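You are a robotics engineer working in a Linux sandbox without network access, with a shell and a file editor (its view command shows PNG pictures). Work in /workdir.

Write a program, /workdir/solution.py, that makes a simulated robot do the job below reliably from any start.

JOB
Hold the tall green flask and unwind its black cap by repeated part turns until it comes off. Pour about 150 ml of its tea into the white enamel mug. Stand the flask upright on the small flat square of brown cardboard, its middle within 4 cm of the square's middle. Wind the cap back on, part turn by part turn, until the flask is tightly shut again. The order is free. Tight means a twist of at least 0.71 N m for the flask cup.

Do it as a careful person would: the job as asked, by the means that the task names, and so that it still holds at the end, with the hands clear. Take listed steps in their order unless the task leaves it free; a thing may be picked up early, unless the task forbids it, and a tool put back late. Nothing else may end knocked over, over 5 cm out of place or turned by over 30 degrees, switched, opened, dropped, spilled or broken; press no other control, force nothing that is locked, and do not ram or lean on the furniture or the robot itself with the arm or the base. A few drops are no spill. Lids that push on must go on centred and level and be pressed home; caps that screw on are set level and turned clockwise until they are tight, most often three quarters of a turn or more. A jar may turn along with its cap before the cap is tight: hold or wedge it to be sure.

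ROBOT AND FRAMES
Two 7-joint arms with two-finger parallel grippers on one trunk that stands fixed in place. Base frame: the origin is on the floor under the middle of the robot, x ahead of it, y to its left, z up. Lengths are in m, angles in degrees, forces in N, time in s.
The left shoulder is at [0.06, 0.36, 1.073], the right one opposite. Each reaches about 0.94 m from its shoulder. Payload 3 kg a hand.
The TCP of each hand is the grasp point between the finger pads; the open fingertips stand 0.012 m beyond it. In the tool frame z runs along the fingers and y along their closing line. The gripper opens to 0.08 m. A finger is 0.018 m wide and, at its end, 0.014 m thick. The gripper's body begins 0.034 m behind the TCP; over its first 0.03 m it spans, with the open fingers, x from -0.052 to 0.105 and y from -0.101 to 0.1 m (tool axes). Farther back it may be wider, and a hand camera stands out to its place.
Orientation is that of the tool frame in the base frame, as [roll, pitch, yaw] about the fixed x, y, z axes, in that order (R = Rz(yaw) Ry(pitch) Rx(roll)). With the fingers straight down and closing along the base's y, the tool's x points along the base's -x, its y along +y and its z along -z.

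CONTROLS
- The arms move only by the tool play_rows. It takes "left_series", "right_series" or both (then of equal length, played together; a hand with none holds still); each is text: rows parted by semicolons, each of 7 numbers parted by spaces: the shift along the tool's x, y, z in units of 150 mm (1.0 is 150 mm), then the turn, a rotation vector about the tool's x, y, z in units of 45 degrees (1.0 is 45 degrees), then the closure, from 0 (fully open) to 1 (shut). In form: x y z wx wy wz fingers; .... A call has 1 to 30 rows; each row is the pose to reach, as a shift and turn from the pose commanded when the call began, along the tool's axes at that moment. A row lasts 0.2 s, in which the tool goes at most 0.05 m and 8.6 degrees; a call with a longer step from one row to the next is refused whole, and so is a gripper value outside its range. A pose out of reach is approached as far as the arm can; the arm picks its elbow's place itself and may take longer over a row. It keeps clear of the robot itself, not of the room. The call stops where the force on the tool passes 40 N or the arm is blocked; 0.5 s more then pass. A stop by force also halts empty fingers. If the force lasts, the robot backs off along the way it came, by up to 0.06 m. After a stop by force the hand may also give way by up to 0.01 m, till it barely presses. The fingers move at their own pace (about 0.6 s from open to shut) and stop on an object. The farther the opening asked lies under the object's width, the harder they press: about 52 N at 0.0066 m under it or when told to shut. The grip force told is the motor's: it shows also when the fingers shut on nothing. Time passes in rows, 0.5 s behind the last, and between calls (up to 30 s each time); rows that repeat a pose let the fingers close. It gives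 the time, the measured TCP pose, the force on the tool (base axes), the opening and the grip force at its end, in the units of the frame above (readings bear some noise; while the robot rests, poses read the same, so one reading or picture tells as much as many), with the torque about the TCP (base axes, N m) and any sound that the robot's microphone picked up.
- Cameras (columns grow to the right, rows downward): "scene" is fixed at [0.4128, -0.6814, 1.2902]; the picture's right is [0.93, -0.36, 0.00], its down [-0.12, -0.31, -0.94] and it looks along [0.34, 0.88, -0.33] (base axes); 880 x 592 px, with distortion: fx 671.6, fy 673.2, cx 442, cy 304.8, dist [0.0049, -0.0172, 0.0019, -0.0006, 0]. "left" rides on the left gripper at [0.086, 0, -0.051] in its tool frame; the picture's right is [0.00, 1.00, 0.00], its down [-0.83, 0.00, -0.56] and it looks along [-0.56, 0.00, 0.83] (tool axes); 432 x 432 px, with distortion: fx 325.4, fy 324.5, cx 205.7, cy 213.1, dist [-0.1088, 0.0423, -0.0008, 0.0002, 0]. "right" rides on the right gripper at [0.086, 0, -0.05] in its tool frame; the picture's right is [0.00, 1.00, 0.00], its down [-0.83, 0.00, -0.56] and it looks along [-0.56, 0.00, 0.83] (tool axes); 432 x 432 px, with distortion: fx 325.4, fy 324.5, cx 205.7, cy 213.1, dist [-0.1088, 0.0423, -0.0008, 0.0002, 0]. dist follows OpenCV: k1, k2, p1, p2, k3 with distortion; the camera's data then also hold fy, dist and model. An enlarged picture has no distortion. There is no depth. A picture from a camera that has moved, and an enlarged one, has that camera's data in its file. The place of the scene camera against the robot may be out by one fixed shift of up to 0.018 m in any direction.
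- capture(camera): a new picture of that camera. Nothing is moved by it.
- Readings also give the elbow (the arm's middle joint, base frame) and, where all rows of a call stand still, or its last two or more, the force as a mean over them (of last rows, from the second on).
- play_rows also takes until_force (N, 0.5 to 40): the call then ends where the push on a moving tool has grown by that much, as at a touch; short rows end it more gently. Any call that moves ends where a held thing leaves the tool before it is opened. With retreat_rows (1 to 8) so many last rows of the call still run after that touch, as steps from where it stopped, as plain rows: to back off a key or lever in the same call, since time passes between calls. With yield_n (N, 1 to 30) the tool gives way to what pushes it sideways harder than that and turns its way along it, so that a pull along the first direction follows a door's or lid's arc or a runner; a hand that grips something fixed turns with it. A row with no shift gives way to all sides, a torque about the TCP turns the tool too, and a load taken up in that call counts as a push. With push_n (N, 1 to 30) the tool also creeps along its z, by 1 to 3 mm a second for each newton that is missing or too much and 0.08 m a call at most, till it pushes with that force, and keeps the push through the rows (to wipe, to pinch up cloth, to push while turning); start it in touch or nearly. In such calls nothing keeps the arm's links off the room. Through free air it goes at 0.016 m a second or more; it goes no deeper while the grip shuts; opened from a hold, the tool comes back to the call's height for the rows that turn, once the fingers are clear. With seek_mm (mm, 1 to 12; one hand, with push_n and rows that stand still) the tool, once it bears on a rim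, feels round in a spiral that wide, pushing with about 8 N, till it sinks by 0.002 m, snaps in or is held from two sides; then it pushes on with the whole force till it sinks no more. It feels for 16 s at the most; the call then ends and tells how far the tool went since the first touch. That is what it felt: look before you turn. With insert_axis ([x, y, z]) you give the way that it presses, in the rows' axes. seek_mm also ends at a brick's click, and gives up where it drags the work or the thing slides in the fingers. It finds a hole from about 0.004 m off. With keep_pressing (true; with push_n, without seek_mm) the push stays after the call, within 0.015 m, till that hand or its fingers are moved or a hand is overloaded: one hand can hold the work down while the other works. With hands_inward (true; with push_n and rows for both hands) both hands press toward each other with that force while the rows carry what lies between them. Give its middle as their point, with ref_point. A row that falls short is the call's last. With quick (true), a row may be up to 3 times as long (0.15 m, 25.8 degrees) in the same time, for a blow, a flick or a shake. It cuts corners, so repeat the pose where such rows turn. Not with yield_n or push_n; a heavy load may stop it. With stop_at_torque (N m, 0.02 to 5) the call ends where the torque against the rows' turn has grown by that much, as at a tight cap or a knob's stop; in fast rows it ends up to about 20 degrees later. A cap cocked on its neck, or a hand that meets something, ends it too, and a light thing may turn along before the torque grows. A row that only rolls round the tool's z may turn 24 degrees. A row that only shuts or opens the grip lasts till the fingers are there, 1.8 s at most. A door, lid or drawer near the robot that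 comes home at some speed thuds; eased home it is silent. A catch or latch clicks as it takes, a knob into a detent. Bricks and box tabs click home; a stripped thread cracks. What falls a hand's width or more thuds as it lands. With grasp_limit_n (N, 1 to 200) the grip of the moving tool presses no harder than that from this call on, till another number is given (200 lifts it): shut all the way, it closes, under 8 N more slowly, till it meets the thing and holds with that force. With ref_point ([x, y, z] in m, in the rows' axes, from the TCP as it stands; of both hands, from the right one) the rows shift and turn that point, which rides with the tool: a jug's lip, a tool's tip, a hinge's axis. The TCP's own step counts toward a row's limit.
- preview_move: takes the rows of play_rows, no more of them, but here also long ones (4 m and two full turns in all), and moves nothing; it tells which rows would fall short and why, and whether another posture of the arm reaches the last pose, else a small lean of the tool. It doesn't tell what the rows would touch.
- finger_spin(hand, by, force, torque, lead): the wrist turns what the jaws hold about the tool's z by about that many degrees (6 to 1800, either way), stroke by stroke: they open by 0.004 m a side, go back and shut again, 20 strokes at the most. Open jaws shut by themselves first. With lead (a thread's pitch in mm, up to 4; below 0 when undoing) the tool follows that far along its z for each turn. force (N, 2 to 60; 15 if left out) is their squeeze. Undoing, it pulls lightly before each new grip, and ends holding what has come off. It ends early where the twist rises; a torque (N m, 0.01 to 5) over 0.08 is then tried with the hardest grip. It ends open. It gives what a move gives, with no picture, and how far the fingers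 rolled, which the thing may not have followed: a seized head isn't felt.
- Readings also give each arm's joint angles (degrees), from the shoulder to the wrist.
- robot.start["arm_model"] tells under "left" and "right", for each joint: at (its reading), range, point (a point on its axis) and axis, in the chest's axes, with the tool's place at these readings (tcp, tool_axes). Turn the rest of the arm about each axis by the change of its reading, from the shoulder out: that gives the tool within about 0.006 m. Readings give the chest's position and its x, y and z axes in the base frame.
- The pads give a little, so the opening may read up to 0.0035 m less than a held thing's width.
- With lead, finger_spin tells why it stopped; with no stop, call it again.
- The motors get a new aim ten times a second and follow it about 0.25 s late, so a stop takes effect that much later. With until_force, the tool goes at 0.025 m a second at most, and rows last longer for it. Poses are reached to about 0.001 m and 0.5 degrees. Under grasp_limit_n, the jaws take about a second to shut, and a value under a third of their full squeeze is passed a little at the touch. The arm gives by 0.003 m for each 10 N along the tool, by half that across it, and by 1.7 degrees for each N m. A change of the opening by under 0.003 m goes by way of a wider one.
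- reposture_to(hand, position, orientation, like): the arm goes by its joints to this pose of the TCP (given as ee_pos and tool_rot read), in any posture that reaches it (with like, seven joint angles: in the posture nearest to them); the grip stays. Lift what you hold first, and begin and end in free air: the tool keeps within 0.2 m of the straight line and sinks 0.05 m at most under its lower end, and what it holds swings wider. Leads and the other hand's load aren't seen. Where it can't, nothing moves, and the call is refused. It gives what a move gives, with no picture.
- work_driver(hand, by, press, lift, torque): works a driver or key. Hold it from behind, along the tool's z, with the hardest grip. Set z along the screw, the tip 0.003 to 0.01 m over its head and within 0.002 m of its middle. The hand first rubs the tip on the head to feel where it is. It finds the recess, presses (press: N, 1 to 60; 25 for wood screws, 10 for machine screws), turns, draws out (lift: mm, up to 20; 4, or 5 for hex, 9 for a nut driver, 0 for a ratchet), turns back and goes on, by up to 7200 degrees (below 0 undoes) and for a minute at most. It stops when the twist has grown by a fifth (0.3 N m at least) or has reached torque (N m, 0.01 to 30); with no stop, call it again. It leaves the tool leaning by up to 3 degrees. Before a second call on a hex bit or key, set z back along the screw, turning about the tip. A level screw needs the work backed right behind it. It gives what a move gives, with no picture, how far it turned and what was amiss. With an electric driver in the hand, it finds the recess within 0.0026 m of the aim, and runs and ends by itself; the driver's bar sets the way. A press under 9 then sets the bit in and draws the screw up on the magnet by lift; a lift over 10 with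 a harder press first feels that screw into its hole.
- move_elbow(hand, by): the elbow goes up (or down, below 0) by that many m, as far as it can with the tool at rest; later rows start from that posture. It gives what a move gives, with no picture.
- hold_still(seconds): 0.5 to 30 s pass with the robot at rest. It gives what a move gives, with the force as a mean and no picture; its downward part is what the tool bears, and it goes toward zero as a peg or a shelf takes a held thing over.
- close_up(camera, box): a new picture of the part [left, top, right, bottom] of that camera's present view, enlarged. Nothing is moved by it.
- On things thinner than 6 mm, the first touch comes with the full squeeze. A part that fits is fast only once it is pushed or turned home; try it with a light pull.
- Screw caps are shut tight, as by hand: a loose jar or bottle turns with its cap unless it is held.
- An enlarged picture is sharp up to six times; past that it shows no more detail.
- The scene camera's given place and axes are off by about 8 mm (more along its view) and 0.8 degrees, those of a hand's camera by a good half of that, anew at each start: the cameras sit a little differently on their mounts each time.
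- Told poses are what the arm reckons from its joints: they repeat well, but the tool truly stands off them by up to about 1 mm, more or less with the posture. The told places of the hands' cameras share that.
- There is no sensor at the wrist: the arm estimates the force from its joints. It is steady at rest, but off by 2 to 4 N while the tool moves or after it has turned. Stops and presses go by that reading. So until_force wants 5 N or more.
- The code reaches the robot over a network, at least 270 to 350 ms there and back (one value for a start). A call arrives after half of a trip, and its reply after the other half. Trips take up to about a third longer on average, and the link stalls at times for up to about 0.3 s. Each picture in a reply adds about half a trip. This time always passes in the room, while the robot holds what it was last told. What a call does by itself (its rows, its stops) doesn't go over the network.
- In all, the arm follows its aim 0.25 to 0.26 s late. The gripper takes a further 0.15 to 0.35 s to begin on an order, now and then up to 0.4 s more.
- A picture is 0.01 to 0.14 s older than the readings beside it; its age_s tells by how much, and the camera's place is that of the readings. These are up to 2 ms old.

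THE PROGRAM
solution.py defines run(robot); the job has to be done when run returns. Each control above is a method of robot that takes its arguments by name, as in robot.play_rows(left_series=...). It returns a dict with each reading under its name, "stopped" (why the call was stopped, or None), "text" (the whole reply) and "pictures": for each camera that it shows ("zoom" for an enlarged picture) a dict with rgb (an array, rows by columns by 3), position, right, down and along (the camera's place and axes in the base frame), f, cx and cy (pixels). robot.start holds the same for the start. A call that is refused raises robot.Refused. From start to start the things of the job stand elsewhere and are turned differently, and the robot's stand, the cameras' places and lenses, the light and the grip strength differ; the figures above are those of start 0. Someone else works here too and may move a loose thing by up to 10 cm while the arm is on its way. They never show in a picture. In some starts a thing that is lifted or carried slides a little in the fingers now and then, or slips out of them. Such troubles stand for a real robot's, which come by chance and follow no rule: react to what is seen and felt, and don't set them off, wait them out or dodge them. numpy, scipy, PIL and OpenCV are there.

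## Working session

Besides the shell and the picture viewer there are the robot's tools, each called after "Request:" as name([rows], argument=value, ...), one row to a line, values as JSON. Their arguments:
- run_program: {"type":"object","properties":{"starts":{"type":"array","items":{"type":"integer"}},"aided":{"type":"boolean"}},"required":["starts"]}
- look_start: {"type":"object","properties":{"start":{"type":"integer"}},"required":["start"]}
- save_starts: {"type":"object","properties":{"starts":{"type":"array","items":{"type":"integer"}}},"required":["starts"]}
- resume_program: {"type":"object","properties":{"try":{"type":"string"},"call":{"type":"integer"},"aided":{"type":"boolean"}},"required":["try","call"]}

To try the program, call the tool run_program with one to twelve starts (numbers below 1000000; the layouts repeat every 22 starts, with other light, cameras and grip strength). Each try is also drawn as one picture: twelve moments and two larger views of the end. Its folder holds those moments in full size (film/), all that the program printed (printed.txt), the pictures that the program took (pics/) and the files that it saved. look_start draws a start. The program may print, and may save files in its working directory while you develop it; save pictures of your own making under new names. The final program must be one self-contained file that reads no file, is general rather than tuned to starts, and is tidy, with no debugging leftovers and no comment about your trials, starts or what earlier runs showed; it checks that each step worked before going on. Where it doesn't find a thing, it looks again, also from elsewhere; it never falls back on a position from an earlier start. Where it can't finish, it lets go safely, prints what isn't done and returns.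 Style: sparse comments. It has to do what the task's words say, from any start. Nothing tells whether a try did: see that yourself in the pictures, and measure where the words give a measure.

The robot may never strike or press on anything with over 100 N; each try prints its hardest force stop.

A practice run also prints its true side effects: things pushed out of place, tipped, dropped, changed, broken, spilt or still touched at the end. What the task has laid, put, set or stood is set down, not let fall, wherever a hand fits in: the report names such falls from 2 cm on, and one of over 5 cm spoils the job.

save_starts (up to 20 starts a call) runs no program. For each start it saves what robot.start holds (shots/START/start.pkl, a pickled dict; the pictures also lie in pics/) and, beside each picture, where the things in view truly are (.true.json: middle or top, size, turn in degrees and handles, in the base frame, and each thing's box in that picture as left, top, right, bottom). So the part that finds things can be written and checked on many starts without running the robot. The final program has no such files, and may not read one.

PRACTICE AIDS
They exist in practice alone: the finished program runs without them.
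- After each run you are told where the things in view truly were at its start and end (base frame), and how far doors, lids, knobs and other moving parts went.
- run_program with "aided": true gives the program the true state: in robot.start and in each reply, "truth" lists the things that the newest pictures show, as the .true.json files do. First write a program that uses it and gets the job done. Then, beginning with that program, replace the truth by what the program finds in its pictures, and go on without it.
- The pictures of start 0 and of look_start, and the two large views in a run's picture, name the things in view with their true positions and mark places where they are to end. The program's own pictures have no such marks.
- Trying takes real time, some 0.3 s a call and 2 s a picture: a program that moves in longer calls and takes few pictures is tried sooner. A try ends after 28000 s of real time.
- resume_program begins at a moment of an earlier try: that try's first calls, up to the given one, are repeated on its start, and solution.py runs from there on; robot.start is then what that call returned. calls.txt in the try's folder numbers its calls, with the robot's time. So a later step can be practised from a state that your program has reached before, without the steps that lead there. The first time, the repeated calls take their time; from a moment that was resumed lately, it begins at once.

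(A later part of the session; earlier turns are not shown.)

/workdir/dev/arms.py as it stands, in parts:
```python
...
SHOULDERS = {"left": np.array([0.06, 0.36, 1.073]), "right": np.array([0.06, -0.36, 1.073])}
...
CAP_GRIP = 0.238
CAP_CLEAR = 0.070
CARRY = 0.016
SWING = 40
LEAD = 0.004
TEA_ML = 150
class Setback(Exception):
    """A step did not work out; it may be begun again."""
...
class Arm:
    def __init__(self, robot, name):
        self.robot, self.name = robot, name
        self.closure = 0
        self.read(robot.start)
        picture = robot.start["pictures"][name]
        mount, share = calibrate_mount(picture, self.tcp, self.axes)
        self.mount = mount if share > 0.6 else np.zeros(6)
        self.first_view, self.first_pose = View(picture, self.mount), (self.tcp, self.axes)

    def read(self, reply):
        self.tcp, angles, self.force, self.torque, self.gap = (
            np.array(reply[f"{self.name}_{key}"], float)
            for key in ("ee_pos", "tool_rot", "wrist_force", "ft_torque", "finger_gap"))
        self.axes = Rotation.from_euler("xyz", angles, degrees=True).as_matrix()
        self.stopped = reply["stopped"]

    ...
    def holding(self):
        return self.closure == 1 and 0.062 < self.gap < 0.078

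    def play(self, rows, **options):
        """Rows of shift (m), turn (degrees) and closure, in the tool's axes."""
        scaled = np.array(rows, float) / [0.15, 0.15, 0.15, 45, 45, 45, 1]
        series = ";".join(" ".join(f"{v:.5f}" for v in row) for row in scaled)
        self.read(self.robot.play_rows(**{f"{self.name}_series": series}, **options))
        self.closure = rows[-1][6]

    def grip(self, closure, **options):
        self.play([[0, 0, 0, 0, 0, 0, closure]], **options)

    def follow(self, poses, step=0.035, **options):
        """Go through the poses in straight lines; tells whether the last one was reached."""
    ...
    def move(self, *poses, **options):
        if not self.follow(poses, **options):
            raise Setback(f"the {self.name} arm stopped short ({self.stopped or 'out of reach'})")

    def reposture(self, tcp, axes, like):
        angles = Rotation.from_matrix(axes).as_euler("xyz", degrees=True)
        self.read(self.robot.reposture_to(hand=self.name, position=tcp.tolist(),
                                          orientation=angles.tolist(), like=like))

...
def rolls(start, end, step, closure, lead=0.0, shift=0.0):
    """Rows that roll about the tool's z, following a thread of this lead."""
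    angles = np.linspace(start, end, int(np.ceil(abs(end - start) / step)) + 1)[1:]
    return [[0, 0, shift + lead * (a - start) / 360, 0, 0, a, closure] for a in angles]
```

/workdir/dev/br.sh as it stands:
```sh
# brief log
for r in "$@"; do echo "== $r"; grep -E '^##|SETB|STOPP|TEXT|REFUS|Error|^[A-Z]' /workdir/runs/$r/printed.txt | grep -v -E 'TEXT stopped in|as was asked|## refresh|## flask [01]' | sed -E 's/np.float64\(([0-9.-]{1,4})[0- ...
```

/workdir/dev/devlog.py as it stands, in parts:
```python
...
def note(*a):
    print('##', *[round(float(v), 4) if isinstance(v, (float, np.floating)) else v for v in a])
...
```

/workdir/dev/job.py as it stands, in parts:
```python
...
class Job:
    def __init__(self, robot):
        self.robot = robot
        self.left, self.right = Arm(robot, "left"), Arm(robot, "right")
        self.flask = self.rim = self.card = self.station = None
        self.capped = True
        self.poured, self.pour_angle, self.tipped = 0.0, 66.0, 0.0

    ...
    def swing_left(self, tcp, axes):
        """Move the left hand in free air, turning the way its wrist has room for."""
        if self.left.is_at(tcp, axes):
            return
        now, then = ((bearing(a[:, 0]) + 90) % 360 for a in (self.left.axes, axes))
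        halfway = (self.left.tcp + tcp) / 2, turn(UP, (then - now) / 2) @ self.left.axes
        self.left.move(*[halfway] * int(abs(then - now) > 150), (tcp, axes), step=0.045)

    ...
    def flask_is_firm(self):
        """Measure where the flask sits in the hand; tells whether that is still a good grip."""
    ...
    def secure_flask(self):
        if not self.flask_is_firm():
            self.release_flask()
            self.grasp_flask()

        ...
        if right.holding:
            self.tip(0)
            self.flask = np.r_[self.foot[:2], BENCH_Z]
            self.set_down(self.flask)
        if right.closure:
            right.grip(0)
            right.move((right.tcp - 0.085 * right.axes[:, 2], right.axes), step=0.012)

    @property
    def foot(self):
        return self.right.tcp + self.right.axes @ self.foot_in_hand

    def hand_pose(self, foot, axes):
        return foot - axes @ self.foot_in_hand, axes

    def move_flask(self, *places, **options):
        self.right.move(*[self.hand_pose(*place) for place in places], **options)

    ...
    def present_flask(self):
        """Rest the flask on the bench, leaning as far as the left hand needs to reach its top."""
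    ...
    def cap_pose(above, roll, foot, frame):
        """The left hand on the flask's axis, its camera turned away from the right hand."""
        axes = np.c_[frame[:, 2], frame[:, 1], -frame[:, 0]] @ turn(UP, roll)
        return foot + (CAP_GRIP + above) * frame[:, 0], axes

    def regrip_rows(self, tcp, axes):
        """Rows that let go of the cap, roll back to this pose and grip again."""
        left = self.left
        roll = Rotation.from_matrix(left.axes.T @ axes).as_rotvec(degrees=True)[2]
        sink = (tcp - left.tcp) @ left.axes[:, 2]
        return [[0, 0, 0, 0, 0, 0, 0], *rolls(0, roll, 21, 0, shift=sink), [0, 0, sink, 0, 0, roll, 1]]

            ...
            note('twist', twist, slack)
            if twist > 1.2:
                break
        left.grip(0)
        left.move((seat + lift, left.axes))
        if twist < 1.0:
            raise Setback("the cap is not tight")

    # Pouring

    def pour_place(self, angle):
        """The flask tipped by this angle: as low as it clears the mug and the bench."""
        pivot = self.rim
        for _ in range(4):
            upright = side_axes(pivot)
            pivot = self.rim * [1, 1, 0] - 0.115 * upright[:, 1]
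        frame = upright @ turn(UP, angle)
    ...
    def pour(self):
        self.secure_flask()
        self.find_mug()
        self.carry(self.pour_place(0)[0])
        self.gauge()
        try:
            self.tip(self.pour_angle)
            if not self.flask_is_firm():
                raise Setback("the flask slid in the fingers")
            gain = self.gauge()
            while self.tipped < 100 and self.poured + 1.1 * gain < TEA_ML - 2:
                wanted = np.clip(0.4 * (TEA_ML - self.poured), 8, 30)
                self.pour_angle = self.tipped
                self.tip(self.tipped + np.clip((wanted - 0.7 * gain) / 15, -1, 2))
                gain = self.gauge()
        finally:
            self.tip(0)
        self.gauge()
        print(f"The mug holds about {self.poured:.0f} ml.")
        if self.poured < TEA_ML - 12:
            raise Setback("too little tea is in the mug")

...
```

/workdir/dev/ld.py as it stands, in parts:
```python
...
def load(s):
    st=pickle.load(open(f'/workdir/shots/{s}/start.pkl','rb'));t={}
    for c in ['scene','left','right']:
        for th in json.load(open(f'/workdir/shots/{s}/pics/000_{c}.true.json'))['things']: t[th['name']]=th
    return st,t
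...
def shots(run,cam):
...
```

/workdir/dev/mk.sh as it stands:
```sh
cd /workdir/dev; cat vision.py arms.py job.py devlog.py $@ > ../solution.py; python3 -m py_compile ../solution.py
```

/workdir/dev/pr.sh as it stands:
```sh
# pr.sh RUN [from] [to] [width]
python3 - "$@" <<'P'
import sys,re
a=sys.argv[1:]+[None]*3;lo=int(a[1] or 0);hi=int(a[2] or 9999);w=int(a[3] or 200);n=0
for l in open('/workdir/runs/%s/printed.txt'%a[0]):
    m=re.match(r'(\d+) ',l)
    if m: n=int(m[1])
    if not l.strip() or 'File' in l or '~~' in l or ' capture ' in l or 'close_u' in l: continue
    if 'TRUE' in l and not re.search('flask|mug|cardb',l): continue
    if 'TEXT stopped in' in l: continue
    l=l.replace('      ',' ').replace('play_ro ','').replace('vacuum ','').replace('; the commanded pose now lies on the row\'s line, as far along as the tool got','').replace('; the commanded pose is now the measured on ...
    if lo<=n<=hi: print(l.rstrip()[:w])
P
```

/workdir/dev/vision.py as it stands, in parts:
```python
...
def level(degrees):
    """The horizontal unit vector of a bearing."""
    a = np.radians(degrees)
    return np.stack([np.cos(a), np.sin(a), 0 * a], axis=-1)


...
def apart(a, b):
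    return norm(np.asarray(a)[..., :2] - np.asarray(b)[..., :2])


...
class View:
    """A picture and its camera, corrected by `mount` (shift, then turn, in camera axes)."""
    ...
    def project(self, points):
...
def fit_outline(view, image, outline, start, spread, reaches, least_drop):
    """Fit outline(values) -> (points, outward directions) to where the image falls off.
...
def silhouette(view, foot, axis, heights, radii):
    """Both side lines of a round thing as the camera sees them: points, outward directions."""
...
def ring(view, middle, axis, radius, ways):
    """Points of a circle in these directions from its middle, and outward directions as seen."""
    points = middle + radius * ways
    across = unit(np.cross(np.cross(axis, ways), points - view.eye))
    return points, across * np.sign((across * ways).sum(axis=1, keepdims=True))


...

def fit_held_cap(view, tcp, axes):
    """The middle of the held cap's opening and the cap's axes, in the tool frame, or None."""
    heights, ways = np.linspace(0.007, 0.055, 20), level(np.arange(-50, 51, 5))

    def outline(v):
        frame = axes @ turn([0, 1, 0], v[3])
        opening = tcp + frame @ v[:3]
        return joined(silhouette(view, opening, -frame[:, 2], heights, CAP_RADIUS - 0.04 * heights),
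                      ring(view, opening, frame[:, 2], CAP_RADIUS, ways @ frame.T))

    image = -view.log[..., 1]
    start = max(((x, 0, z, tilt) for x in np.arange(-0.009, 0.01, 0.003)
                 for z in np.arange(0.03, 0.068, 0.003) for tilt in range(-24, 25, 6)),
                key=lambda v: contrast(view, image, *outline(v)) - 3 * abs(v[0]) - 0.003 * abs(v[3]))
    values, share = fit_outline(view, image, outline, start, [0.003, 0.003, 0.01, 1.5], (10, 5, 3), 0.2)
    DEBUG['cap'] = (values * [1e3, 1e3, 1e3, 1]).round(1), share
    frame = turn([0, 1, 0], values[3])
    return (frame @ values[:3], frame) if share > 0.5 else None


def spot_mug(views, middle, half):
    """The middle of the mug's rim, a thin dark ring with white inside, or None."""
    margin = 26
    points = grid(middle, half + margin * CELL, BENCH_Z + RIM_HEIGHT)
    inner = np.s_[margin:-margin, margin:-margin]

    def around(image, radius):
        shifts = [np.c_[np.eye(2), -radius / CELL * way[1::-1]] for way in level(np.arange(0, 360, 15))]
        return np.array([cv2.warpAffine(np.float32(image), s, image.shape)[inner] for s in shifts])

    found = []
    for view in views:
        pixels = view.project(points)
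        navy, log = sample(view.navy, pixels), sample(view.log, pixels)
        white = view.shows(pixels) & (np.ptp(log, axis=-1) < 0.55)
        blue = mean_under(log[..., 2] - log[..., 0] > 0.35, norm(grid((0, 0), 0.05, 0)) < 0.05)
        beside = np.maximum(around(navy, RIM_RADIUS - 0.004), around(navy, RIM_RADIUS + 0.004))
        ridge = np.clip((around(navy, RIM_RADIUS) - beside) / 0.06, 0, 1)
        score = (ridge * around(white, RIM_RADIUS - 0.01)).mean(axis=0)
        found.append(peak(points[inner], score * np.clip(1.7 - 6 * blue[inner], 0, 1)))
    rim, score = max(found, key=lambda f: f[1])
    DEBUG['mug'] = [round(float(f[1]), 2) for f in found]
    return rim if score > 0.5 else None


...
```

```bash
cd /workdir; sh dev/pr.sh 016_start6 92 101 215 | grep -v -E 'mug|cardb'; sh dev/pr.sh 016_start17 82 93 215| grep -v -E 'mug|cardb'; sh dev/pr.sh 016_start4 88 96 215| grep -v -E 'mug|cardb'; grep 'TRUE flask cup' runs/016_start11/printed.txt | tail -12
```

```text
 TRUE flask cup [0.727, -0.001, 1.107] 178.0 9 inhand [-0.4 -0.1  6.9]
## cap (array([ 2.9,  0. , 36.7, -2.7]), np.float64(0.5737704918032787))
93  L t134.3 [0.7269,0.001,1.1137] [174.1,5.8,99.4] F[-0.9,-0.2,0.2] T[-0.02,0.05,0.11] gap 0.0716 46 q[22,35,10,64,-5,73,-50] | R F[-0.3,0.5,-5.3] T[0.05,0.14,-0.01] 0.0716
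 TRUE flask cup [0.727, 0.0, 1.107] 179.0 9 inhand [-0.3 -0.8  6.7]
94 {'until_force': 8} L t138.8 [0.7344,-0.0041,1.0479] [173.7,5.6,98.9] F[0.1,0.9,5.9] T[0.02,0.5,-0.02] gap 0.0716 46 q[22,38,9,70,-6,65,-50] | R F[3.1,-1.3,-7.4] T[-0.01,0.13,0.13] 0.0716
 TRUE flask [0.749, -0.013, 0.933] 138.0 8 inhand [-26.4  -0.    7.1]
 TRUE flask cup [0.735, -0.005, 1.042] 178.0 8 inhand [-0.4 -0.2  6. ]
## seated -0.0002
95  L t140.2 [0.7348,-0.0041,1.0447] [173.7,5.6,98.9] F[1.1,-0.3,0.3] T[-0.16,0.17,0.04] gap 0.0799 0 q[22,38,9,70,-6,64,-50] | R F[2.0,-0.3,-5.7] T[-0.05,0.08,0.29] 0.0716
 TRUE flask [0.749, -0.012, 0.934] 138.0 8 inhand [-26.3   0.    7.6]
 TRUE flask cup [0.735, -0.004, 1.042] 178.0 8
96  L t141.2 [0.735,-0.0042,1.048] [173.7,5.1,98.9] F[1.8,0.4,0.3] T[-0.15,0.32,-0.01] gap 0.0799 0 q[22,38,9,69,-6,65,-50] | R F[2.0,-0.4,-6.0] T[-0.03,0.12,0.28] 0.0716
97  L t143.1 [0.7351,-0.0042,1.0479] [173.8,5.1,98.9] F[1.1,0.9,0.6] T[-0.1,0.27,-0.04] gap 0.0716 47 q[22,38,9,69,-6,66,-50] | R F[2.2,-0.3,-5.2] T[-0.15,0.13,0.24] 0.0716
 TRUE flask cup [0.735, -0.004, 1.043] 178.0 8 inhand [ 0.6 -0.6  4.8]
98 {'push_n': 5,'stop_at_torque': 0.4,'grasp_limit_n': 18} L t145.1 [0.7346,-0.0037,1.0465] [173.5,-5.7,19.4] F[-1.8,0.5,5.3] T[-0.05,-0.09,0.04] gap 0.0716 20 q[13,39,22,70,-15,65,-126] | R F[3.1,-0.6,-9.2] T[-0.05
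 TRUE flask cup [0.736, -0.004, 1.041] 97.0 8 inhand [0.7 0.1 5.6]
99 {'grasp_limit_n': 200} L t148.8 [0.7349,-0.0038,1.0455] [173.5,5.5,99.2] F[1.3,0.7,0.3] T[-0.02,0.12,-0.08] gap 0.0720 47 q[21,38,10,70,-6,64,-49] | R F[1.1,-0.1,-6.1] T[0.07,0.35,0.0] 0.0716
 TRUE flask [0.75, -0.013, 0.934] 138.0 9 inhand [-26.3   0.2   7.4]
 TRUE flask cup [0.735, -0.004, 1.041] 97.0 9 inhand [ 0.2 -0.4  4.5]
100 {'push_n': 5,'stop_at_torque': 0.4,'grasp_limit_n': 18} L t151.1 [0.7355,-0.0043,1.0441] [173.7,-5.7,19.4] F[-2.0,1.2,6.0] T[0.03,-0.23,0.11] gap 0.0724 20 q[13,40,23,70,-16,65,-125] | R F[3.3,-2.1,-6.0] T[0.1,0
 TRUE flask [0.749, -0.013, 0.934] 138.0 9 inhand [-25.4  -0.5   7.3]
 TRUE flask cup [0.735, -0.005, 1.04] 17.0 9 inhand [-1.1  0.1  4. ]
101 play_rows REFUSED row 2 steps farther than a row can; nothing moved
Traceback (most recent call last):
Refused: row 2 steps farther than a row can; nothing moved
 TRUE flask cup [0.646, -0.109, 1.104] -151.0 3 inhand [-0.8 -0.1  9.2]
## cap (array([ 2. , -1.2, 40.7, -0.1]), np.float64(0.6885245901639344))
83  L t119.4 [0.6433,-0.1076,1.1107] [177.2,2.6,96.6] F[-0.5,0.4,-1.7] T[-0.01,0.1,-0.08] gap 0.0733 47 q[31,37,13,61,-8,79,-41] | R F[0.4,-0.9,-5.4] T[-0.09,0.02,0.15] 0.0722
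 TRUE flask cup [0.644, -0.108, 1.1] -151.0 3 inhand [ 0.   0.1 10.7]
84 {'until_force': 8} L t121.5 [0.6446,-0.1081,1.0982] [176.8,2.6,96.7] F[-0.4,-0.6,1.6] T[-0.05,0.02,0.17] gap 0.0733 47 q[31,37,13,62,-8,77,-41] | R F[1.5,-0.3,-5.9] T[-0.08,0.04,0.2] 0.0722
 STOPPED stopped in row 6 (left hand): the force on the tool changed by as much as was asked
 TRUE flask [0.654, -0.113, 0.929] 163.0 4 inhand [-24.1  -0.2   7.5]
 TRUE flask cup [0.646, -0.109, 1.088] -151.0 3 inhand [-0.6  0.7 10.3]
## seated 0.0535
85 {'push_n': 6,'seek_mm': 5} L t142.9 [0.6475,-0.1107,1.0478] [177.0,2.5,96.5] F[-0.7,2.9,7.1] T[-0.25,-0.38,0.07] gap 0.0733 47 q[30,38,13,68,-9,71,-41] | R F[-0.9,-4.6,-7.2] T[0.01,0.19,0.16] 0.0722
 TEXT the left tool went since the first touch: [0.0002, -0.0011, 0.0]
 TRUE flask [0.654, -0.115, 0.928] 163.0 4 inhand [-24.8  -0.2   7.5]
 TRUE flask cup [0.648, -0.111, 1.037] -151.0 4 inhand [ 0.1 -0.1 10.8]
86 {'until_force': 8} L t144.5 [0.6475,-0.1107,1.0478] [177.0,2.4,96.5] F[1.6,-1.5,0.9] T[0.06,0.03,0.05] gap 0.0733 47 q[30,38,13,68,-9,71,-41] | R F[-1.4,-0.6,-7.5] T[0.1,-0.12,0.08] 0.0722
 STOPPED stopped in row 2 (left hand): the force on the tool changed by as much as was asked
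 TRUE flask [0.654, -0.115, 0.928] 163.0 3 inhand [-24.7   0.1   7.4]
 TRUE flask cup [0.648, -0.111, 1.037] -151.0 3 inhand [ 0.1 -0.1 10.8]
87  L t146.0 [0.6472,-0.1106,1.0478] [177.3,2.3,96.5] F[-0.7,-0.8,-0.2] T[0.12,0.11,-0.02] gap 0.0799 0 q[30,39,13,67,-9,72,-41] | R F[2.7,0.8,-6.6] T[0.07,-0.09,0.21] 0.0722
 TRUE flask cup [0.649, -0.111, 1.037] -151.0 3
88  L t147.0 [0.6467,-0.1102,1.0448] [177.3,2.3,96.5] F[-1.2,-1.3,-0.7] T[0.21,0.11,0.15] gap 0.0799 0 q[30,39,13,68,-9,71,-41] | R F[2.8,0.2,-6.3] T[0.02,-0.03,0.28] 0.0722
89  L t149.0 [0.6472,-0.1099,1.0448] [177.1,2.3,96.5] F[0.9,-2.4,-2.0] T[0.1,0.03,0.04] gap 0.0733 47 q[30,38,13,68,-9,71,-41] | R F[0.8,1.5,-5.1] T[-0.16,-0.18,0.2] 0.0722
 TRUE flask [0.654, -0.115, 0.928] 163.0 4 inhand [-24.8  -0.1   7.4]
 TRUE flask cup [0.648, -0.111, 1.037] -151.0 4 inhand [-0.9  0.3  7.9]
90 {'push_n': 5,'stop_at_torque': 0.4,'grasp_limit_n': 18} L t151.1 [0.6475,-0.1113,1.0439] [176.9,-2.5,16.8] F[1.0,-2.7,2.1] T[0.05,-0.12,0.15] gap 0.0733 20 q[22,40,26,68,-18,72,-116] | R F[-0.3,-0.5,-5.3] T[-0.12
 TRUE flask [0.653, -0.115, 0.928] 162.0 4 inhand [-24.8  -0.7   7.5]
 TRUE flask cup [0.647, -0.112, 1.037] 129.0 4 inhand [-1.   0.2  6.9]
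91 {'grasp_limit_n': 200} L t154.7 [0.6477,-0.11,1.0419] [177.2,2.4,96.8] F[0.9,-1.4,-1.1] T[0.13,0.21,-0.11] gap 0.0725 47 q[30,39,13,68,-9,70,-40] | R F[2.0,-0.6,-6.7] T[-0.05,-0.15,0.29] 0.0722
 TRUE flask [0.654, -0.115, 0.928] 162.0 4 inhand [-24.7  -0.2   7.6]
 TRUE flask cup [0.648, -0.112, 1.037] 129.0 4 inhand [-1.8 -0.2  5. ]
92 {'push_n': 5,'stop_at_torque': 0.4,'grasp_limit_n': 18} L t156.8 [0.6481,-0.1112,1.0412] [176.9,-2.4,17.1] F[1.6,-1.6,3.5] T[-0.23,0.02,0.28] gap 0.0729 20 q[22,41,26,68,-18,71,-116] | R F[-3.1,-0.3,-4.7] T[0.13,
 TRUE flask [0.653, -0.115, 0.928] 162.0 4 inhand [-24.7  -0.4   7.3]
 TRUE flask cup [0.647, -0.112, 1.036] 49.0 4 inhand [-1.5  0.2  5.2]
93 play_rows REFUSED row 2 steps farther than a row can; nothing moved
Traceback (most recent call last):
Refused: row 2 steps farther than a row can; nothing moved
 TRUE flask cup [0.596, -0.116, 1.111] 82.0 6 inhand [-2.2  0.2  5.1]
## cap (array([ 2.9,  0.9, 33.3, -5. ]), np.float64(0.6229508196721312))
89  L t131.9 [0.5973,-0.1205,1.1123] [-179.6,-0.4,99.6] F[1.6,-0.5,-1.2] T[0.0,0.14,-0.02] gap 0.0731 47 q[32,34,15,64,-8,83,-35] | R F[-1.0,-0.8,-3.8] T[-0.04,-0.12,-0.01] 0.0729
 TRUE flask [0.596, -0.118, 0.931] -36.0 0 inhand [-22.3  -0.    5.6]
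 TRUE flask cup [0.597, -0.122, 1.106] 83.0 1 inhand [-1.5 -0.5  6.3]
90 {'until_force': 8} L t134.3 [0.597,-0.1196,1.096] [179.9,-0.6,99.6] F[1.0,0.5,3.0] T[0.15,-0.08,-0.05] gap 0.0731 47 q[32,34,15,68,-9,80,-34] | R F[-1.2,-0.7,-6.1] T[0.14,-0.14,-0.01] 0.0729
 STOPPED stopped in row 7 (left hand): the force on the tool changed by as much as was asked
 TRUE flask cup [0.597, -0.121, 1.09] 83.0 1 inhand [-1.4 -0.2  6. ]
## seated 0.0494
91 {'push_n': 6,'seek_mm': 5} L t142.6 [0.5966,-0.1168,1.046] [-179.9,-0.3,99.3] F[0.1,0.2,2.0] T[0.19,-0.03,0.03] gap 0.0731 47 q[31,34,15,75,-9,73,-34] | R F[-0.8,0.4,-4.8] T[-0.28,-0.1,-0.22] 0.0729
 STOPPED stopped in row 5 (left hand): it sank and bears again, or is held from two sides
 TEXT the left tool went since the first touch: [-0.0004, 0.0025, -0.0496] | stopped in row 5 (left hand): it sank and bears again, or is held from two sides
 TRUE flask [0.596, -0.118, 0.931] -37.0 1 inhand [-22.4  -0.    5.5]
 TRUE flask cup [0.597, -0.119, 1.04] 83.0 1 inhand [-2.3  0.   6. ]
92 {'until_force': 8} L t143.8 [0.5966,-0.1172,1.0458] [180.0,-0.4,99.6] F[-1.2,0.6,3.2] T[-0.05,-0.01,-0.19] gap 0.0731 47 q[31,34,15,75,-9,73,-34] | R F[-1.0,0.7,-3.7] T[-0.28,-0.19,0.0] 0.0729
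 TRUE flask [0.596, -0.119, 0.93] -37.0 0 inhand [-23.4   0.5   4.8]
 TRUE flask cup [0.597, -0.119, 1.04] 83.0 0 inhand [-1.9  0.1  5.8]
93  L t145.3 [0.5964,-0.1174,1.0428] [179.9,-0.4,99.6] F[-2.0,1.2,0.7] T[0.02,-0.21,-0.03] gap 0.0800 0 q[31,34,15,76,-9,72,-34] | R F[-0.3,0.4,-2.7] T[-0.14,-0.02,-0.17] 0.0729
 TRUE flask [0.596, -0.119, 0.931] -37.0 1 inhand [-22.6   0.3   4.8]
 TRUE flask cup [0.597, -0.119, 1.04] 83.0 1
94  L t146.3 [0.5972,-0.1188,1.0469] [180.0,-0.4,99.6] F[-0.2,0.8,-0.4] T[-0.03,0.02,-0.03] gap 0.0800 0 q[31,34,15,75,-9,73,-34] | R F[-0.5,0.0,-2.5] T[-0.14,-0.02,-0.11] 0.0729
95  L t148.3 [0.5972,-0.1187,1.0468] [-180.0,-0.7,99.6] F[-0.5,1.2,-0.5] T[-0.08,-0.05,0.01] gap 0.0731 47 q[31,34,15,74,-9,74,-34] | R F[0.3,-0.5,-2.6] T[-0.28,-0.09,-0.02] 0.0729
96 {'push_n': 5,'stop_at_torque': 0.4,'grasp_limit_n': 18} L t151.1 [0.5972,-0.119,1.0457] [-180.0,-0.4,19.4] F[-1.9,-0.7,3.3] T[-0.07,-0.12,0.22] gap 0.0735 21 q[22,36,28,75,-17,73,-110] | R F[-0.1,-1.4,-3.9] T[-0.
 TRUE flask [0.596, -0.118, 0.93] -37.0 1 inhand [-23.4   0.1   5.5]
 TRUE flask cup [0.597, -0.119, 1.039] 3.0 1 inhand [-0.2 -0.1  6.7]
      TRUE flask cup [0.481, -0.348, 1.151] 58.0 40 inhand [-1.1 -0.3  5.6]
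      TRUE flask cup [0.482, -0.348, 1.151] 58.0 40 inhand [-0.2 -0.6  5.6]
      TRUE flask cup [0.481, -0.348, 1.151] 58.0 40 inhand [-1.4 -0.2  5.7]
      TRUE flask cup [0.482, -0.348, 1.151] 58.0 40 inhand [-0.6 -0.5  5.6]
      TRUE flask cup [0.481, -0.348, 1.151] 58.0 40 inhand [-1.5 -0.2  5.4]
      TRUE flask cup [0.419, -0.342, 1.104] 177.0 7 inhand [-1.3  0.2  5.2]
      TRUE flask cup [0.419, -0.341, 1.11] 177.0 11 inhand [-1.   0.7  5.5]
      TRUE flask cup [0.425, -0.352, 1.042] 177.0 12 inhand [-1.   0.3  5.9]
      TRUE flask cup [0.424, -0.351, 1.043] 177.0 12 
      TRUE flask cup [0.425, -0.352, 1.041] 96.0 12 inhand [0.4 0.1 7.1]
      TRUE flask cup [0.424, -0.352, 1.042] 96.0 12 inhand [-0.3 -0.4  5.9]
      TRUE flask cup [0.425, -0.352, 1.04] 17.0 12 inhand [0.7 0.1 6.6]
```

```bash
cd /workdir/dev; cat > t11.py <<'P'
from vision import *
from ld import *
CAL=pickle.load(open('cal.pkl','rb'))
ims=[]
for run in ('016_start6','016_start17','016_start11','016_start4','015_start0','015_start9','015_start17'):
  for n,p,tcp,axes,tr in shots(run,'left'):
    if 'inhand' not in tr:continue
    view=View(p,CAL[int(run[9:])]['left']);T=(np.array(tr.split('inhand')[1].strip(' []').split(),float)+[0,0,33])/1e3
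    image=-view.log[...,1]
    ways=level(np.arange(-50,51,5))@axes.T
    m=lambda v:tcp+axes@(T+[0,v[1],0])
    o1=lambda v:silhouette(view,m(v),-axes[:,2],np.linspace(0.004,0.018,10),v[0])
    o2=lambda v:silhouette(view,m(v),-axes[:,2],np.linspace(0.022,0.036,10),v[0])
    o4=lambda v:silhouette(view,m(v),-axes[:,2],np.linspace(0.042,0.056,10),v[0])
    o3=lambda v:ring(view,m(v)+v[2]*axes[:,2],axes[:,2],v[0],ways)
    R=[fit_outline(view,image,o,s,0.01,(15,8,4),0.15) for o,s in((o1,[0.037,0]),(o2,[0.036,0]),(o4,[0.035,0]),(o3,[0.037,0,0]))]
    print(run,n,T*1e3,*['%s %.1f'%(r[0]*1e3,r[1]) for r in R])
    if len(ims)<8:
        im=(255*(p['rgb']/255)**0.6).astype(np.uint8)
        for o,r in zip((o1,o2,o4,o3),R):
            for q in view.project(o(r[0])[0]): cv2.circle(im,tuple(q.astype(int).tolist()),1,(255,0,0),-1)
        ims.append(im[130:,50:380])
Image.fromarray(np.vstack([np.hstack(ims[:4]),np.hstack(ims[4:])])).save('../pics/b.png')
P
rm -f ../pics/b.png; python3 t11.py
```

```text
016_start6 040_left [-0.2 -0.2 39. ] [38.27 -0.06] 0.6 [35.99 -0.7 ] 0.8 [35.71 -1.47] 0.8 [37.72 -0.3   1.26] 1.0
016_start6 111_left [ 0.2 -0.5 39.3] [38.    0.42] 0.5 [35.79  0.72] 0.9 [36.6   0.18] 0.5 [37.79  0.27 -0.5 ] 0.9
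016_start6 113_left [ 0.5  0.2 38.8] [37.01 -0.7 ] 0.6 [35.76 -0.32] 0.8 [36.33 -0.16] 0.5 [37.14 -0.2   0.62] 0.9
016_start17 035_left [-0.7 -0.1 39.4] [37.15 -0.56] 0.8 [36.88 -0.75] 0.5 [36.18 -1.41] 0.7 [37.07 -0.04  2.78] 1.0
016_start17 098_left [-0.2  0.2 43.9] [41.21  0.9 ] 0.6 [36.05 -1.75] 0.6 [37.4  -2.03] 0.6 [37.9  -2.41  1.02] 0.8
016_start17 101_left [-0.8 -0.1 43.2] [37.86 -1.27] 1.0 [37.67 -2.03] 0.6 [37.43  0.15] 0.6 [37.31 -0.2   2.42] 1.0
016_start11 039_left [-0.5  0.3 38.2] [37.68 -1.09] 0.7 [35.76 -1.03] 0.8 [36.28 -0.98] 0.5 [37.24 -0.81  0.92] 1.0
016_start11 112_left [-1.5 -0.2 38.4] [37.53 -0.61] 0.7 [35.74 -0.53] 0.9 [36.24 -0.43] 0.5 [37.39 -0.62 -0.58] 1.0
016_start11 114_left [-1.3  0.2 38.2] [37.78 -1.04] 0.7 [35.88 -1.  ] 0.9 [35.3   0.36] 0.8 [37.7  -0.91 -0.52] 1.0
016_start4 044_left [-1.9 -0.5 39.1] [37.2   0.36] 0.7 [36.1   1.27] 0.8 [37.75  1.37] 0.4 [37.16  0.96  2.04] 1.0
016_start4 106_left [-2.2 -0.5 39.1] [37.14  0.73] 0.6 [37.04  2.29] 0.7 [36.17 -0.08] 0.6 [37.63  0.24  2.8 ] 1.0
016_start4 109_left [-2.1  0.2 39.1] [37.25  0.02] 0.7 [36.63  0.05] 0.7 [36.21 -0.93] 0.7 [37.26  0.56  0.6 ] 1.0
015_start0 043_left [-1.2 -0.2 37.5] [37.56 -0.8 ] 0.8 [36.3   0.04] 0.7 [35.39 -0.66] 0.7 [37.5  -0.23  2.71] 1.0
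015_start9 045_left [ 2.2  0.  39.1] [36.54 -1.13] 0.8 [35.26 -0.43] 0.9 [35.64 -0.17] 0.4 [36.93 -0.26 -0.56] 1.0
015_start17 036_left [-2.4  0.5 39.2] [37.53 -0.72] 0.8 [38.25 -0.61] 0.4 [34.67 -0.03] 1.0 [37.69 -0.16  2.65] 1.0
```

View /workdir/pics/b.png

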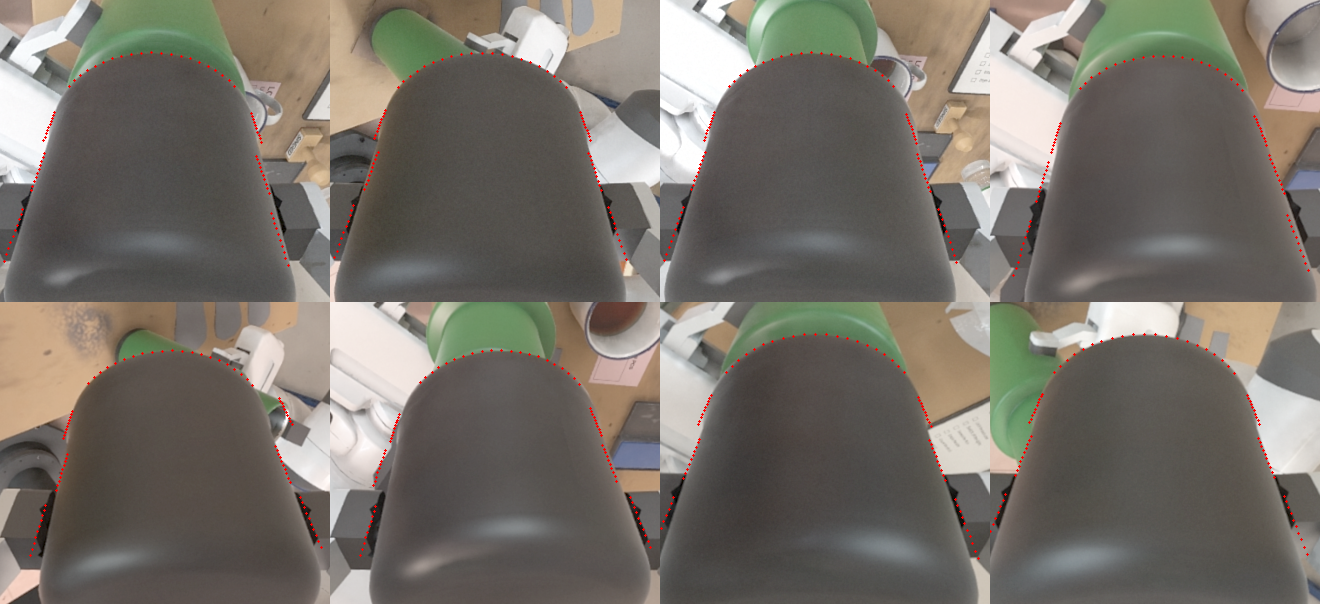

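```bash
cd /workdir/dev; python3 - <<'P'
s=open('vision.py').read()
a,b=s.index('def fit_held_cap'),s.index('def spot_mug')
open('old_heldcap.py','w').write(s[a:b])
open('vision.py','w').write(s[:a]+s[b:])

s=open('arms.py').read()
s=s.replace("CAP_CLEAR = 0.070","CAP_CLEAR = 0.085").replace("CARRY = 0.016","CARRY = 0.018")
s=s.replace('''    def __init__(self, robot, name):
        self.robot, self.name = robot, name
        self.closure = 0
        self.read(robot.start)
''','''    """One arm; `readings` holds the robot's latest reply and is shared by both."""

    def __init__(self, robot, name, readings):
        self.robot, self.name, self.readings = robot, name, readings
        self.closure = 0
''')
a,b=s.index('    def read(self'),s.index('    @property\n    def holding')
s=s[:a]+'''    def reading(self, key):
        return np.array(self.readings[f"{self.name}_{key}"], float)

    @property
    def tcp(self):
        return self.reading("ee_pos")

    @property
    def axes(self):
        return Rotation.from_euler("xyz", self.reading("tool_rot"), degrees=True).as_matrix()

    @property
    def stopped(self):
        return self.readings["stopped"]

'''+s[b:]
s=s.replace('self.gap <','self.reading("finger_gap") <').replace('self.read(self.robot','self.readings.update(self.robot')
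s=s.replace('''position=tcp.tolist(),
                                          orientation''','''position=tcp.tolist(),
                                                     orientation''')
open('arms.py','w').write(s)

s=open('job.py').read()
s=s.replace('''        self.left, self.right = Arm(robot, "left"), Arm(robot, "right")''','''        readings = dict(robot.start)
        self.left, self.right = Arm(robot, "left", readings), Arm(robot, "right", readings)''')
a,b=s.index('    def regrip_rows'),s.index('    # Pouring')
s=s[:a]+'''    def swing_back(self, tcp, axes, closure=1):
        """Let go of the cap, roll back to this pose and grip it again."""
        left = self.left
        roll = Rotation.from_matrix(left.axes.T @ axes).as_rotvec(degrees=True)[2]
        sink = (tcp - left.tcp) @ left.axes[:, 2]
        left.play([[0, 0, 0, 0, 0, 0, 0], [0, 0, sink, 0, 0, 0, 0], *rolls(0, roll, 21, 0, shift=sink),
                   [0, 0, sink, 0, 0, roll, closure]], grasp_limit_n=200)

    def uncap(self):
        left = self.left
        self.secure_flask()
        own, card = (apart(spot, SHOULDERS["left"]) for spot in (self.flask, self.card))
        clear = apart(self.flask, self.card) > 0.1
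        self.station = self.flask if clear and card > max(own, 0.78) else self.card
        place = self.present_flask()
        self.swing_left(*self.cap_pose(CAP_CLEAR, SWING, *place))
        left.move(self.cap_pose(0.045, SWING, *place))
        left.move(self.cap_pose(0, SWING, *place), until_force=10)
        left.grip(1, grasp_limit_n=200)
        if not left.holding:
            raise Setback("the fingers missed the cap")
        left.play(rolls(0, -12, 3, 1) + rolls(-12, -2 * SWING, 18, 1, LEAD))
        for _ in range(12):
            seat = left.tcp
            left.play([[0, 0, -0.005, 0, 0, 0, 1]] * 2)
            note('pull', (seat - left.tcp) @ left.axes[:, 2])
            if (seat - left.tcp) @ left.axes[:, 2] > 0.0033:
                break
            left.play([[0, 0, 0.005, 0, 0, 0, 1], [0, 0, 0.005, 0, 0, 0, 0]]
                      + rolls(0, 2 * SWING, 20, 0, shift=0.005) + [[0, 0, 0.005, 0, 0, 2 * SWING, 1]]
                      + rolls(2 * SWING, 0, 20, 1, LEAD, shift=0.005))
        else:
            raise Setback("the cap does not come off")
        self.capped = False
        right = self.right
        tcp, axes = (left.tcp - right.tcp) @ right.axes, right.axes.T @ left.axes
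        left.move((seat + (CAP_CLEAR - LEAD) * right.axes[:, 0], left.axes), until_force=15)
        self.flask_is_firm()
        self.seat = tcp - self.foot_in_hand - [0.0045, 0, 0], axes
        note('seat', self.seat[0])
        if not left.holding:
            raise Setback("the cap slipped out")

    def recap(self):
        left = self.left
        self.secure_flask()
        foot, frame = self.present_flask()
        seat, axes, axis = foot + frame @ self.seat[0], frame @ self.seat[1], frame[:, 0]
        lift = (CAP_CLEAR - LEAD) * axis
        for _ in range(2):
            left.move((seat + lift, axes))
        left.follow([(seat - 0.003 * axis, axes)], step=0.004, until_force=8)
        note('seated', (left.tcp - seat) @ axis)
        if (left.tcp - seat) @ axis > 0.03:
            left.play([[0, 0, 0, 0, 0, 0, 1]] * 5, push_n=6, seek_mm=6)
            left.follow([(left.tcp - ((left.tcp - seat) @ axis + 0.003) * axis, axes)], step=0.004, until_force=8)
            if (left.tcp - seat) @ axis > 0.03:
                left.move((seat + lift, axes))
                raise Setback("the cap does not go over the neck")
        self.capped = True
        left.grip(0)
        seat, axes = self.cap_pose(0.002, -SWING, self.foot, self.right.axes)
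        left.move((seat, axes))
        left.grip(1)
        for _ in range(10):
            left.play(rolls(0, 2 * SWING, 14, 1), push_n=5, stop_at_torque=0.4, grasp_limit_n=18)
            if left.stopped:
                break
            self.swing_back(seat, axes)
        else:
            raise Setback("the cap's thread does not take")
        self.swing_back(seat - 0.002 * axis, axes, 0)
        left.play([[0, 0, 0, 0, 0, 3, 0]] * 4)
        slack = left.reading("ft_torque") @ axis
        left.grip(1)
        for _ in range(30):
            left.play([[0, 0, 0, 0, 0, 1.5, 1]] * 3)
            twist = left.reading("ft_torque") @ axis - slack
            note('twist', twist, slack)
            if twist > 1.2:
                break
        left.grip(0)
        left.move((seat + lift, left.axes))
        if twist < 1.0:
            raise Setback("the cap is not tight")

'''+s[b:]
s=s.replace("self.poured + 1.1 * gain < TEA_ML - 2:","self.poured + 0.4 * gain < TEA_ML - 7:")
s=s.replace("/ 15, -1, 2))","/ 15, -1, 1.2 if self.poured else 2))")
open('job.py','w').write(s)
P
sh mk.sh; sed -i "s/|## flask \[01\]'/|## flask [01]|tea [0-9.]* 0.0 '/" br.sh
```

```text
(no output)
```

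Request:
run_program(starts=[1,20,16], aided=true)

```text
start 1: the program ran to its end; ended at 217 s after 135 calls; force stops 0; side effects: none; picture: runs/017_start1/film.png
truly, at the start (base frame, m): vacuum flask middle [0.633, -0.114, 0.926], turned 175.0 degrees; enamel mug middle [0.813, -0.135, 0.841], turned 0.0 degrees; cardboard scrap middle [0.858, -0.018, 0.802], turned 8.0 degrees; flask cup middle [0.633, -0.114, 1.032], turned 175.0 degrees
truly, at the end (base frame, m): vacuum flask middle [0.855, -0.019, 0.93], turned 161.0 degrees; enamel mug middle [0.813, -0.135, 0.841], turned 0.0 degrees; cardboard scrap middle [0.858, -0.018, 0.802], turned 8.0 degrees; flask cup middle [0.855, -0.019, 1.036], turned -160.0 degrees; lot card middle [0.86, -0.2, 0.8], turned -90.0 degrees; grey tongue panel middle [0.699, -0.24, 0.801], its own corners [[0.77, -0.266, 0.801], [0.77, -0.214, 0.801], [0.641, -0.206, 0.801], [0.641, -0.274, 0.801]], 100% lying open; grey tongue panel middle [0.7, -0.335, 0.801], its own corners [[0.772, -0.354, 0.801], [0.767, -0.302, 0.801], [0.638, -0.308, 0.801], [0.645, -0.375, 0.801]], 100% lying open; rubber stamp middle [0.98, -0.245, 0.839], turned -90.0 degrees; open plastic bag middle [0.777, 0.167, 0.824]; grey tongue panel middle [0.7, -0.43, 0.801], its own corners [[0.774, -0.441, 0.801], [0.763, -0.39, 0.801], [0.635, -0.41, 0.801], [0.649, -0.475, 0.801]], 100% lying open; ink pad middle [0.96, -0.36, 0.808], turned 0.0 degrees; kitchen scale middle [0.76, 0.38, 0.809], turned -90.0 degrees; middle top drawer middle [0.784, 0.04, 0.664], slid to 0.0 (shut 0.0, open 0.33); clipboard middle [1.07, -0.04, 0.809], turned 0.0 degrees; right top drawer middle [0.785, -0.38, 0.664], slid to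 0.0 (shut 0.0, open 0.33); marker pen middle [1.0, 0.2, 0.809], turned 80.0 degrees
truly, parts that move: right top drawer slides from 0 (shut) to 330 (open) mm: 0 at the start, 0 to 0 on the way, 0 at the end; middle top drawer slides from 0 (shut) to 330 (open) mm: 0 at the start, 0 to 0 on the way, 0 at the end; kitchen scale tare button slides from 0 (shut) to 2 (open) mm: -0 at the start, -0 to -0 on the way, -0 at the end

start 20: the program ran to its end; ended at 205 s after 129 calls; force stops 0; side effects: none; picture: runs/017_start20/film.png
truly, at the start (base frame, m): vacuum flask middle [0.574, -0.466, 0.926], turned -151.0 degrees; enamel mug middle [0.515, -0.564, 0.841], turned -45.0 degrees; cardboard scrap middle [0.45, -0.411, 0.802], turned 144.0 degrees; flask cup middle [0.574, -0.466, 1.032], turned -151.0 degrees; grey tongue panel middle [0.36, -0.558, 0.801], its own corners [[0.392, -0.626, 0.801], [0.429, -0.59, 0.801], [0.343, -0.493, 0.801], [0.295, -0.54, 0.801]], 100% lying open
truly, at the end (base frame, m): vacuum flask middle [0.45, -0.415, 0.93], turned -127.0 degrees; enamel mug middle [0.515, -0.564, 0.841], turned -45.0 degrees; cardboard scrap middle [0.452, -0.414, 0.802], turned 144.0 degrees; flask cup middle [0.45, -0.415, 1.036], turned -73.0 degrees; grey tongue panel middle [0.36, -0.558, 0.801], its own corners [[0.392, -0.626, 0.801], [0.429, -0.59, 0.801], [0.343, -0.493, 0.801], [0.295, -0.54, 0.801]], 100% lying open; grey tongue panel middle [0.293, -0.625, 0.801], its own corners [[0.332, -0.69, 0.801], [0.364, -0.649, 0.801], [0.269, -0.562, 0.801], [0.227, -0.614, 0.801]], 100% lying open; lot card middle [0.502, -0.643, 0.8], turned -135.0 degrees; grey tongue panel middle [0.226, -0.693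, 0.801], its own corners [[0.271, -0.753, 0.801], [0.299, -0.709, 0.801], [0.195, -0.633, 0.801], [0.159, -0.689, 0.801]], 100% lying open; rubber stamp middle [0.555, -0.76, 0.839], turned -135.0 degrees; ink pad middle [0.46, -0.827, 0.808], turned -45.0 degrees; right top drawer middle [0.322, -0.718, 0.664], slid to 0.0 (shut 0.0, open 0.33); middle top drawer middle [0.618, -0.42, 0.664], slid to 0.0 (shut 0.0, open 0.33); open plastic bag middle [0.703, -0.325, 0.824]
truly, parts that move: middle top drawer slides from 0 (shut) to 330 (open) mm: 0 at the start, 0 to 0 on the way, 0 at the end; kitchen scale tare button slides from 0 (shut) to 2 (open) mm: -0 at the start, -0 to -0 on the way, -0 at the end; right top drawer slides from 0 (shut) to 330 (open) mm: 0 at the start, 0 to 0 on the way, 0 at the end

start 16: the program ran to its end; ended at 215 s after 133 calls; force stops 0; side effects: none; picture: runs/017_start16/film.png
truly, at the start (base frame, m): vacuum flask middle [0.881, -0.02, 0.926], turned -69.0 degrees; enamel mug middle [0.813, -0.135, 0.841], turned 0.0 degrees; cardboard scrap middle [0.711, -0.002, 0.802], turned 74.0 degrees; flask cup middle [0.881, -0.02, 1.032], turned -70.0 degrees; kitchen scale tare button middle [0.674, 0.325, 0.819], slid to -0.0 (shut 0.0, open 0.002); open plastic bag middle [0.777, 0.167, 0.824]
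truly, at the end (base frame, m): vacuum flask middle [0.711, -0.001, 0.93], turned -66.0 degrees; enamel mug middle [0.813, -0.135, 0.841], turned 0.0 degrees; cardboard scrap middle [0.715, -0.002, 0.802], turned 73.0 degrees; flask cup middle [0.711, -0.001, 1.036], turned -20.0 degrees; grey tongue panel middle [0.699, -0.24, 0.801], its own corners [[0.77, -0.266, 0.801], [0.77, -0.214, 0.801], [0.641, -0.206, 0.801], [0.641, -0.274, 0.801]], 100% lying open; grey tongue panel middle [0.7, -0.335, 0.801], its own corners [[0.772, -0.354, 0.801], [0.767, -0.302, 0.801], [0.638, -0.308, 0.801], [0.645, -0.375, 0.801]], 100% lying open; lot card middle [0.86, -0.2, 0.8], turned -90.0 degrees; kitchen scale tare button middle [0.674, 0.325, 0.819], slid to -0.0 (shut 0.0, open 0.002); grey tongue panel middle [0.7, -0.43, 0.801], its own corners [[0.774, -0.441, 0.801], [0.763, -0.39, 0.801], [0.635, -0.41, 0.801], [0.649, -0.475, 0.801]], 100% lying open; open plastic bag middle [0.777, 0.167, 0.824]; rubber stamp middle [0.98, -0.245, 0.839], turned -90.0 degrees; middle top drawer middle [0.784, 0.04, 0.664], slid to 0.0 (shut 0.0, open 0.33); kitchen scale middle [0.76, 0.38, 0.809], turned -90.0 degrees; right top drawer middle [0.785, -0.38, 0.664], slid to 0.0 (shut 0.0, open 0.33); ink pad middle [0.96, -0.36, 0.808], turned 0.0 degrees
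truly, parts that move: kitchen scale tare button slides from 0 (shut) to 2 (open) mm: -0 at the start, -0 to -0 on the way, -0 at the end; middle top drawer slides from 0 (shut) to 330 (open) mm: 0 at the start, 0 to 0 on the way, 0 at the end; right top drawer slides from 0 (shut) to 330 (open) mm: 0 at the start, 0 to 0 on the way, 0 at the end
```

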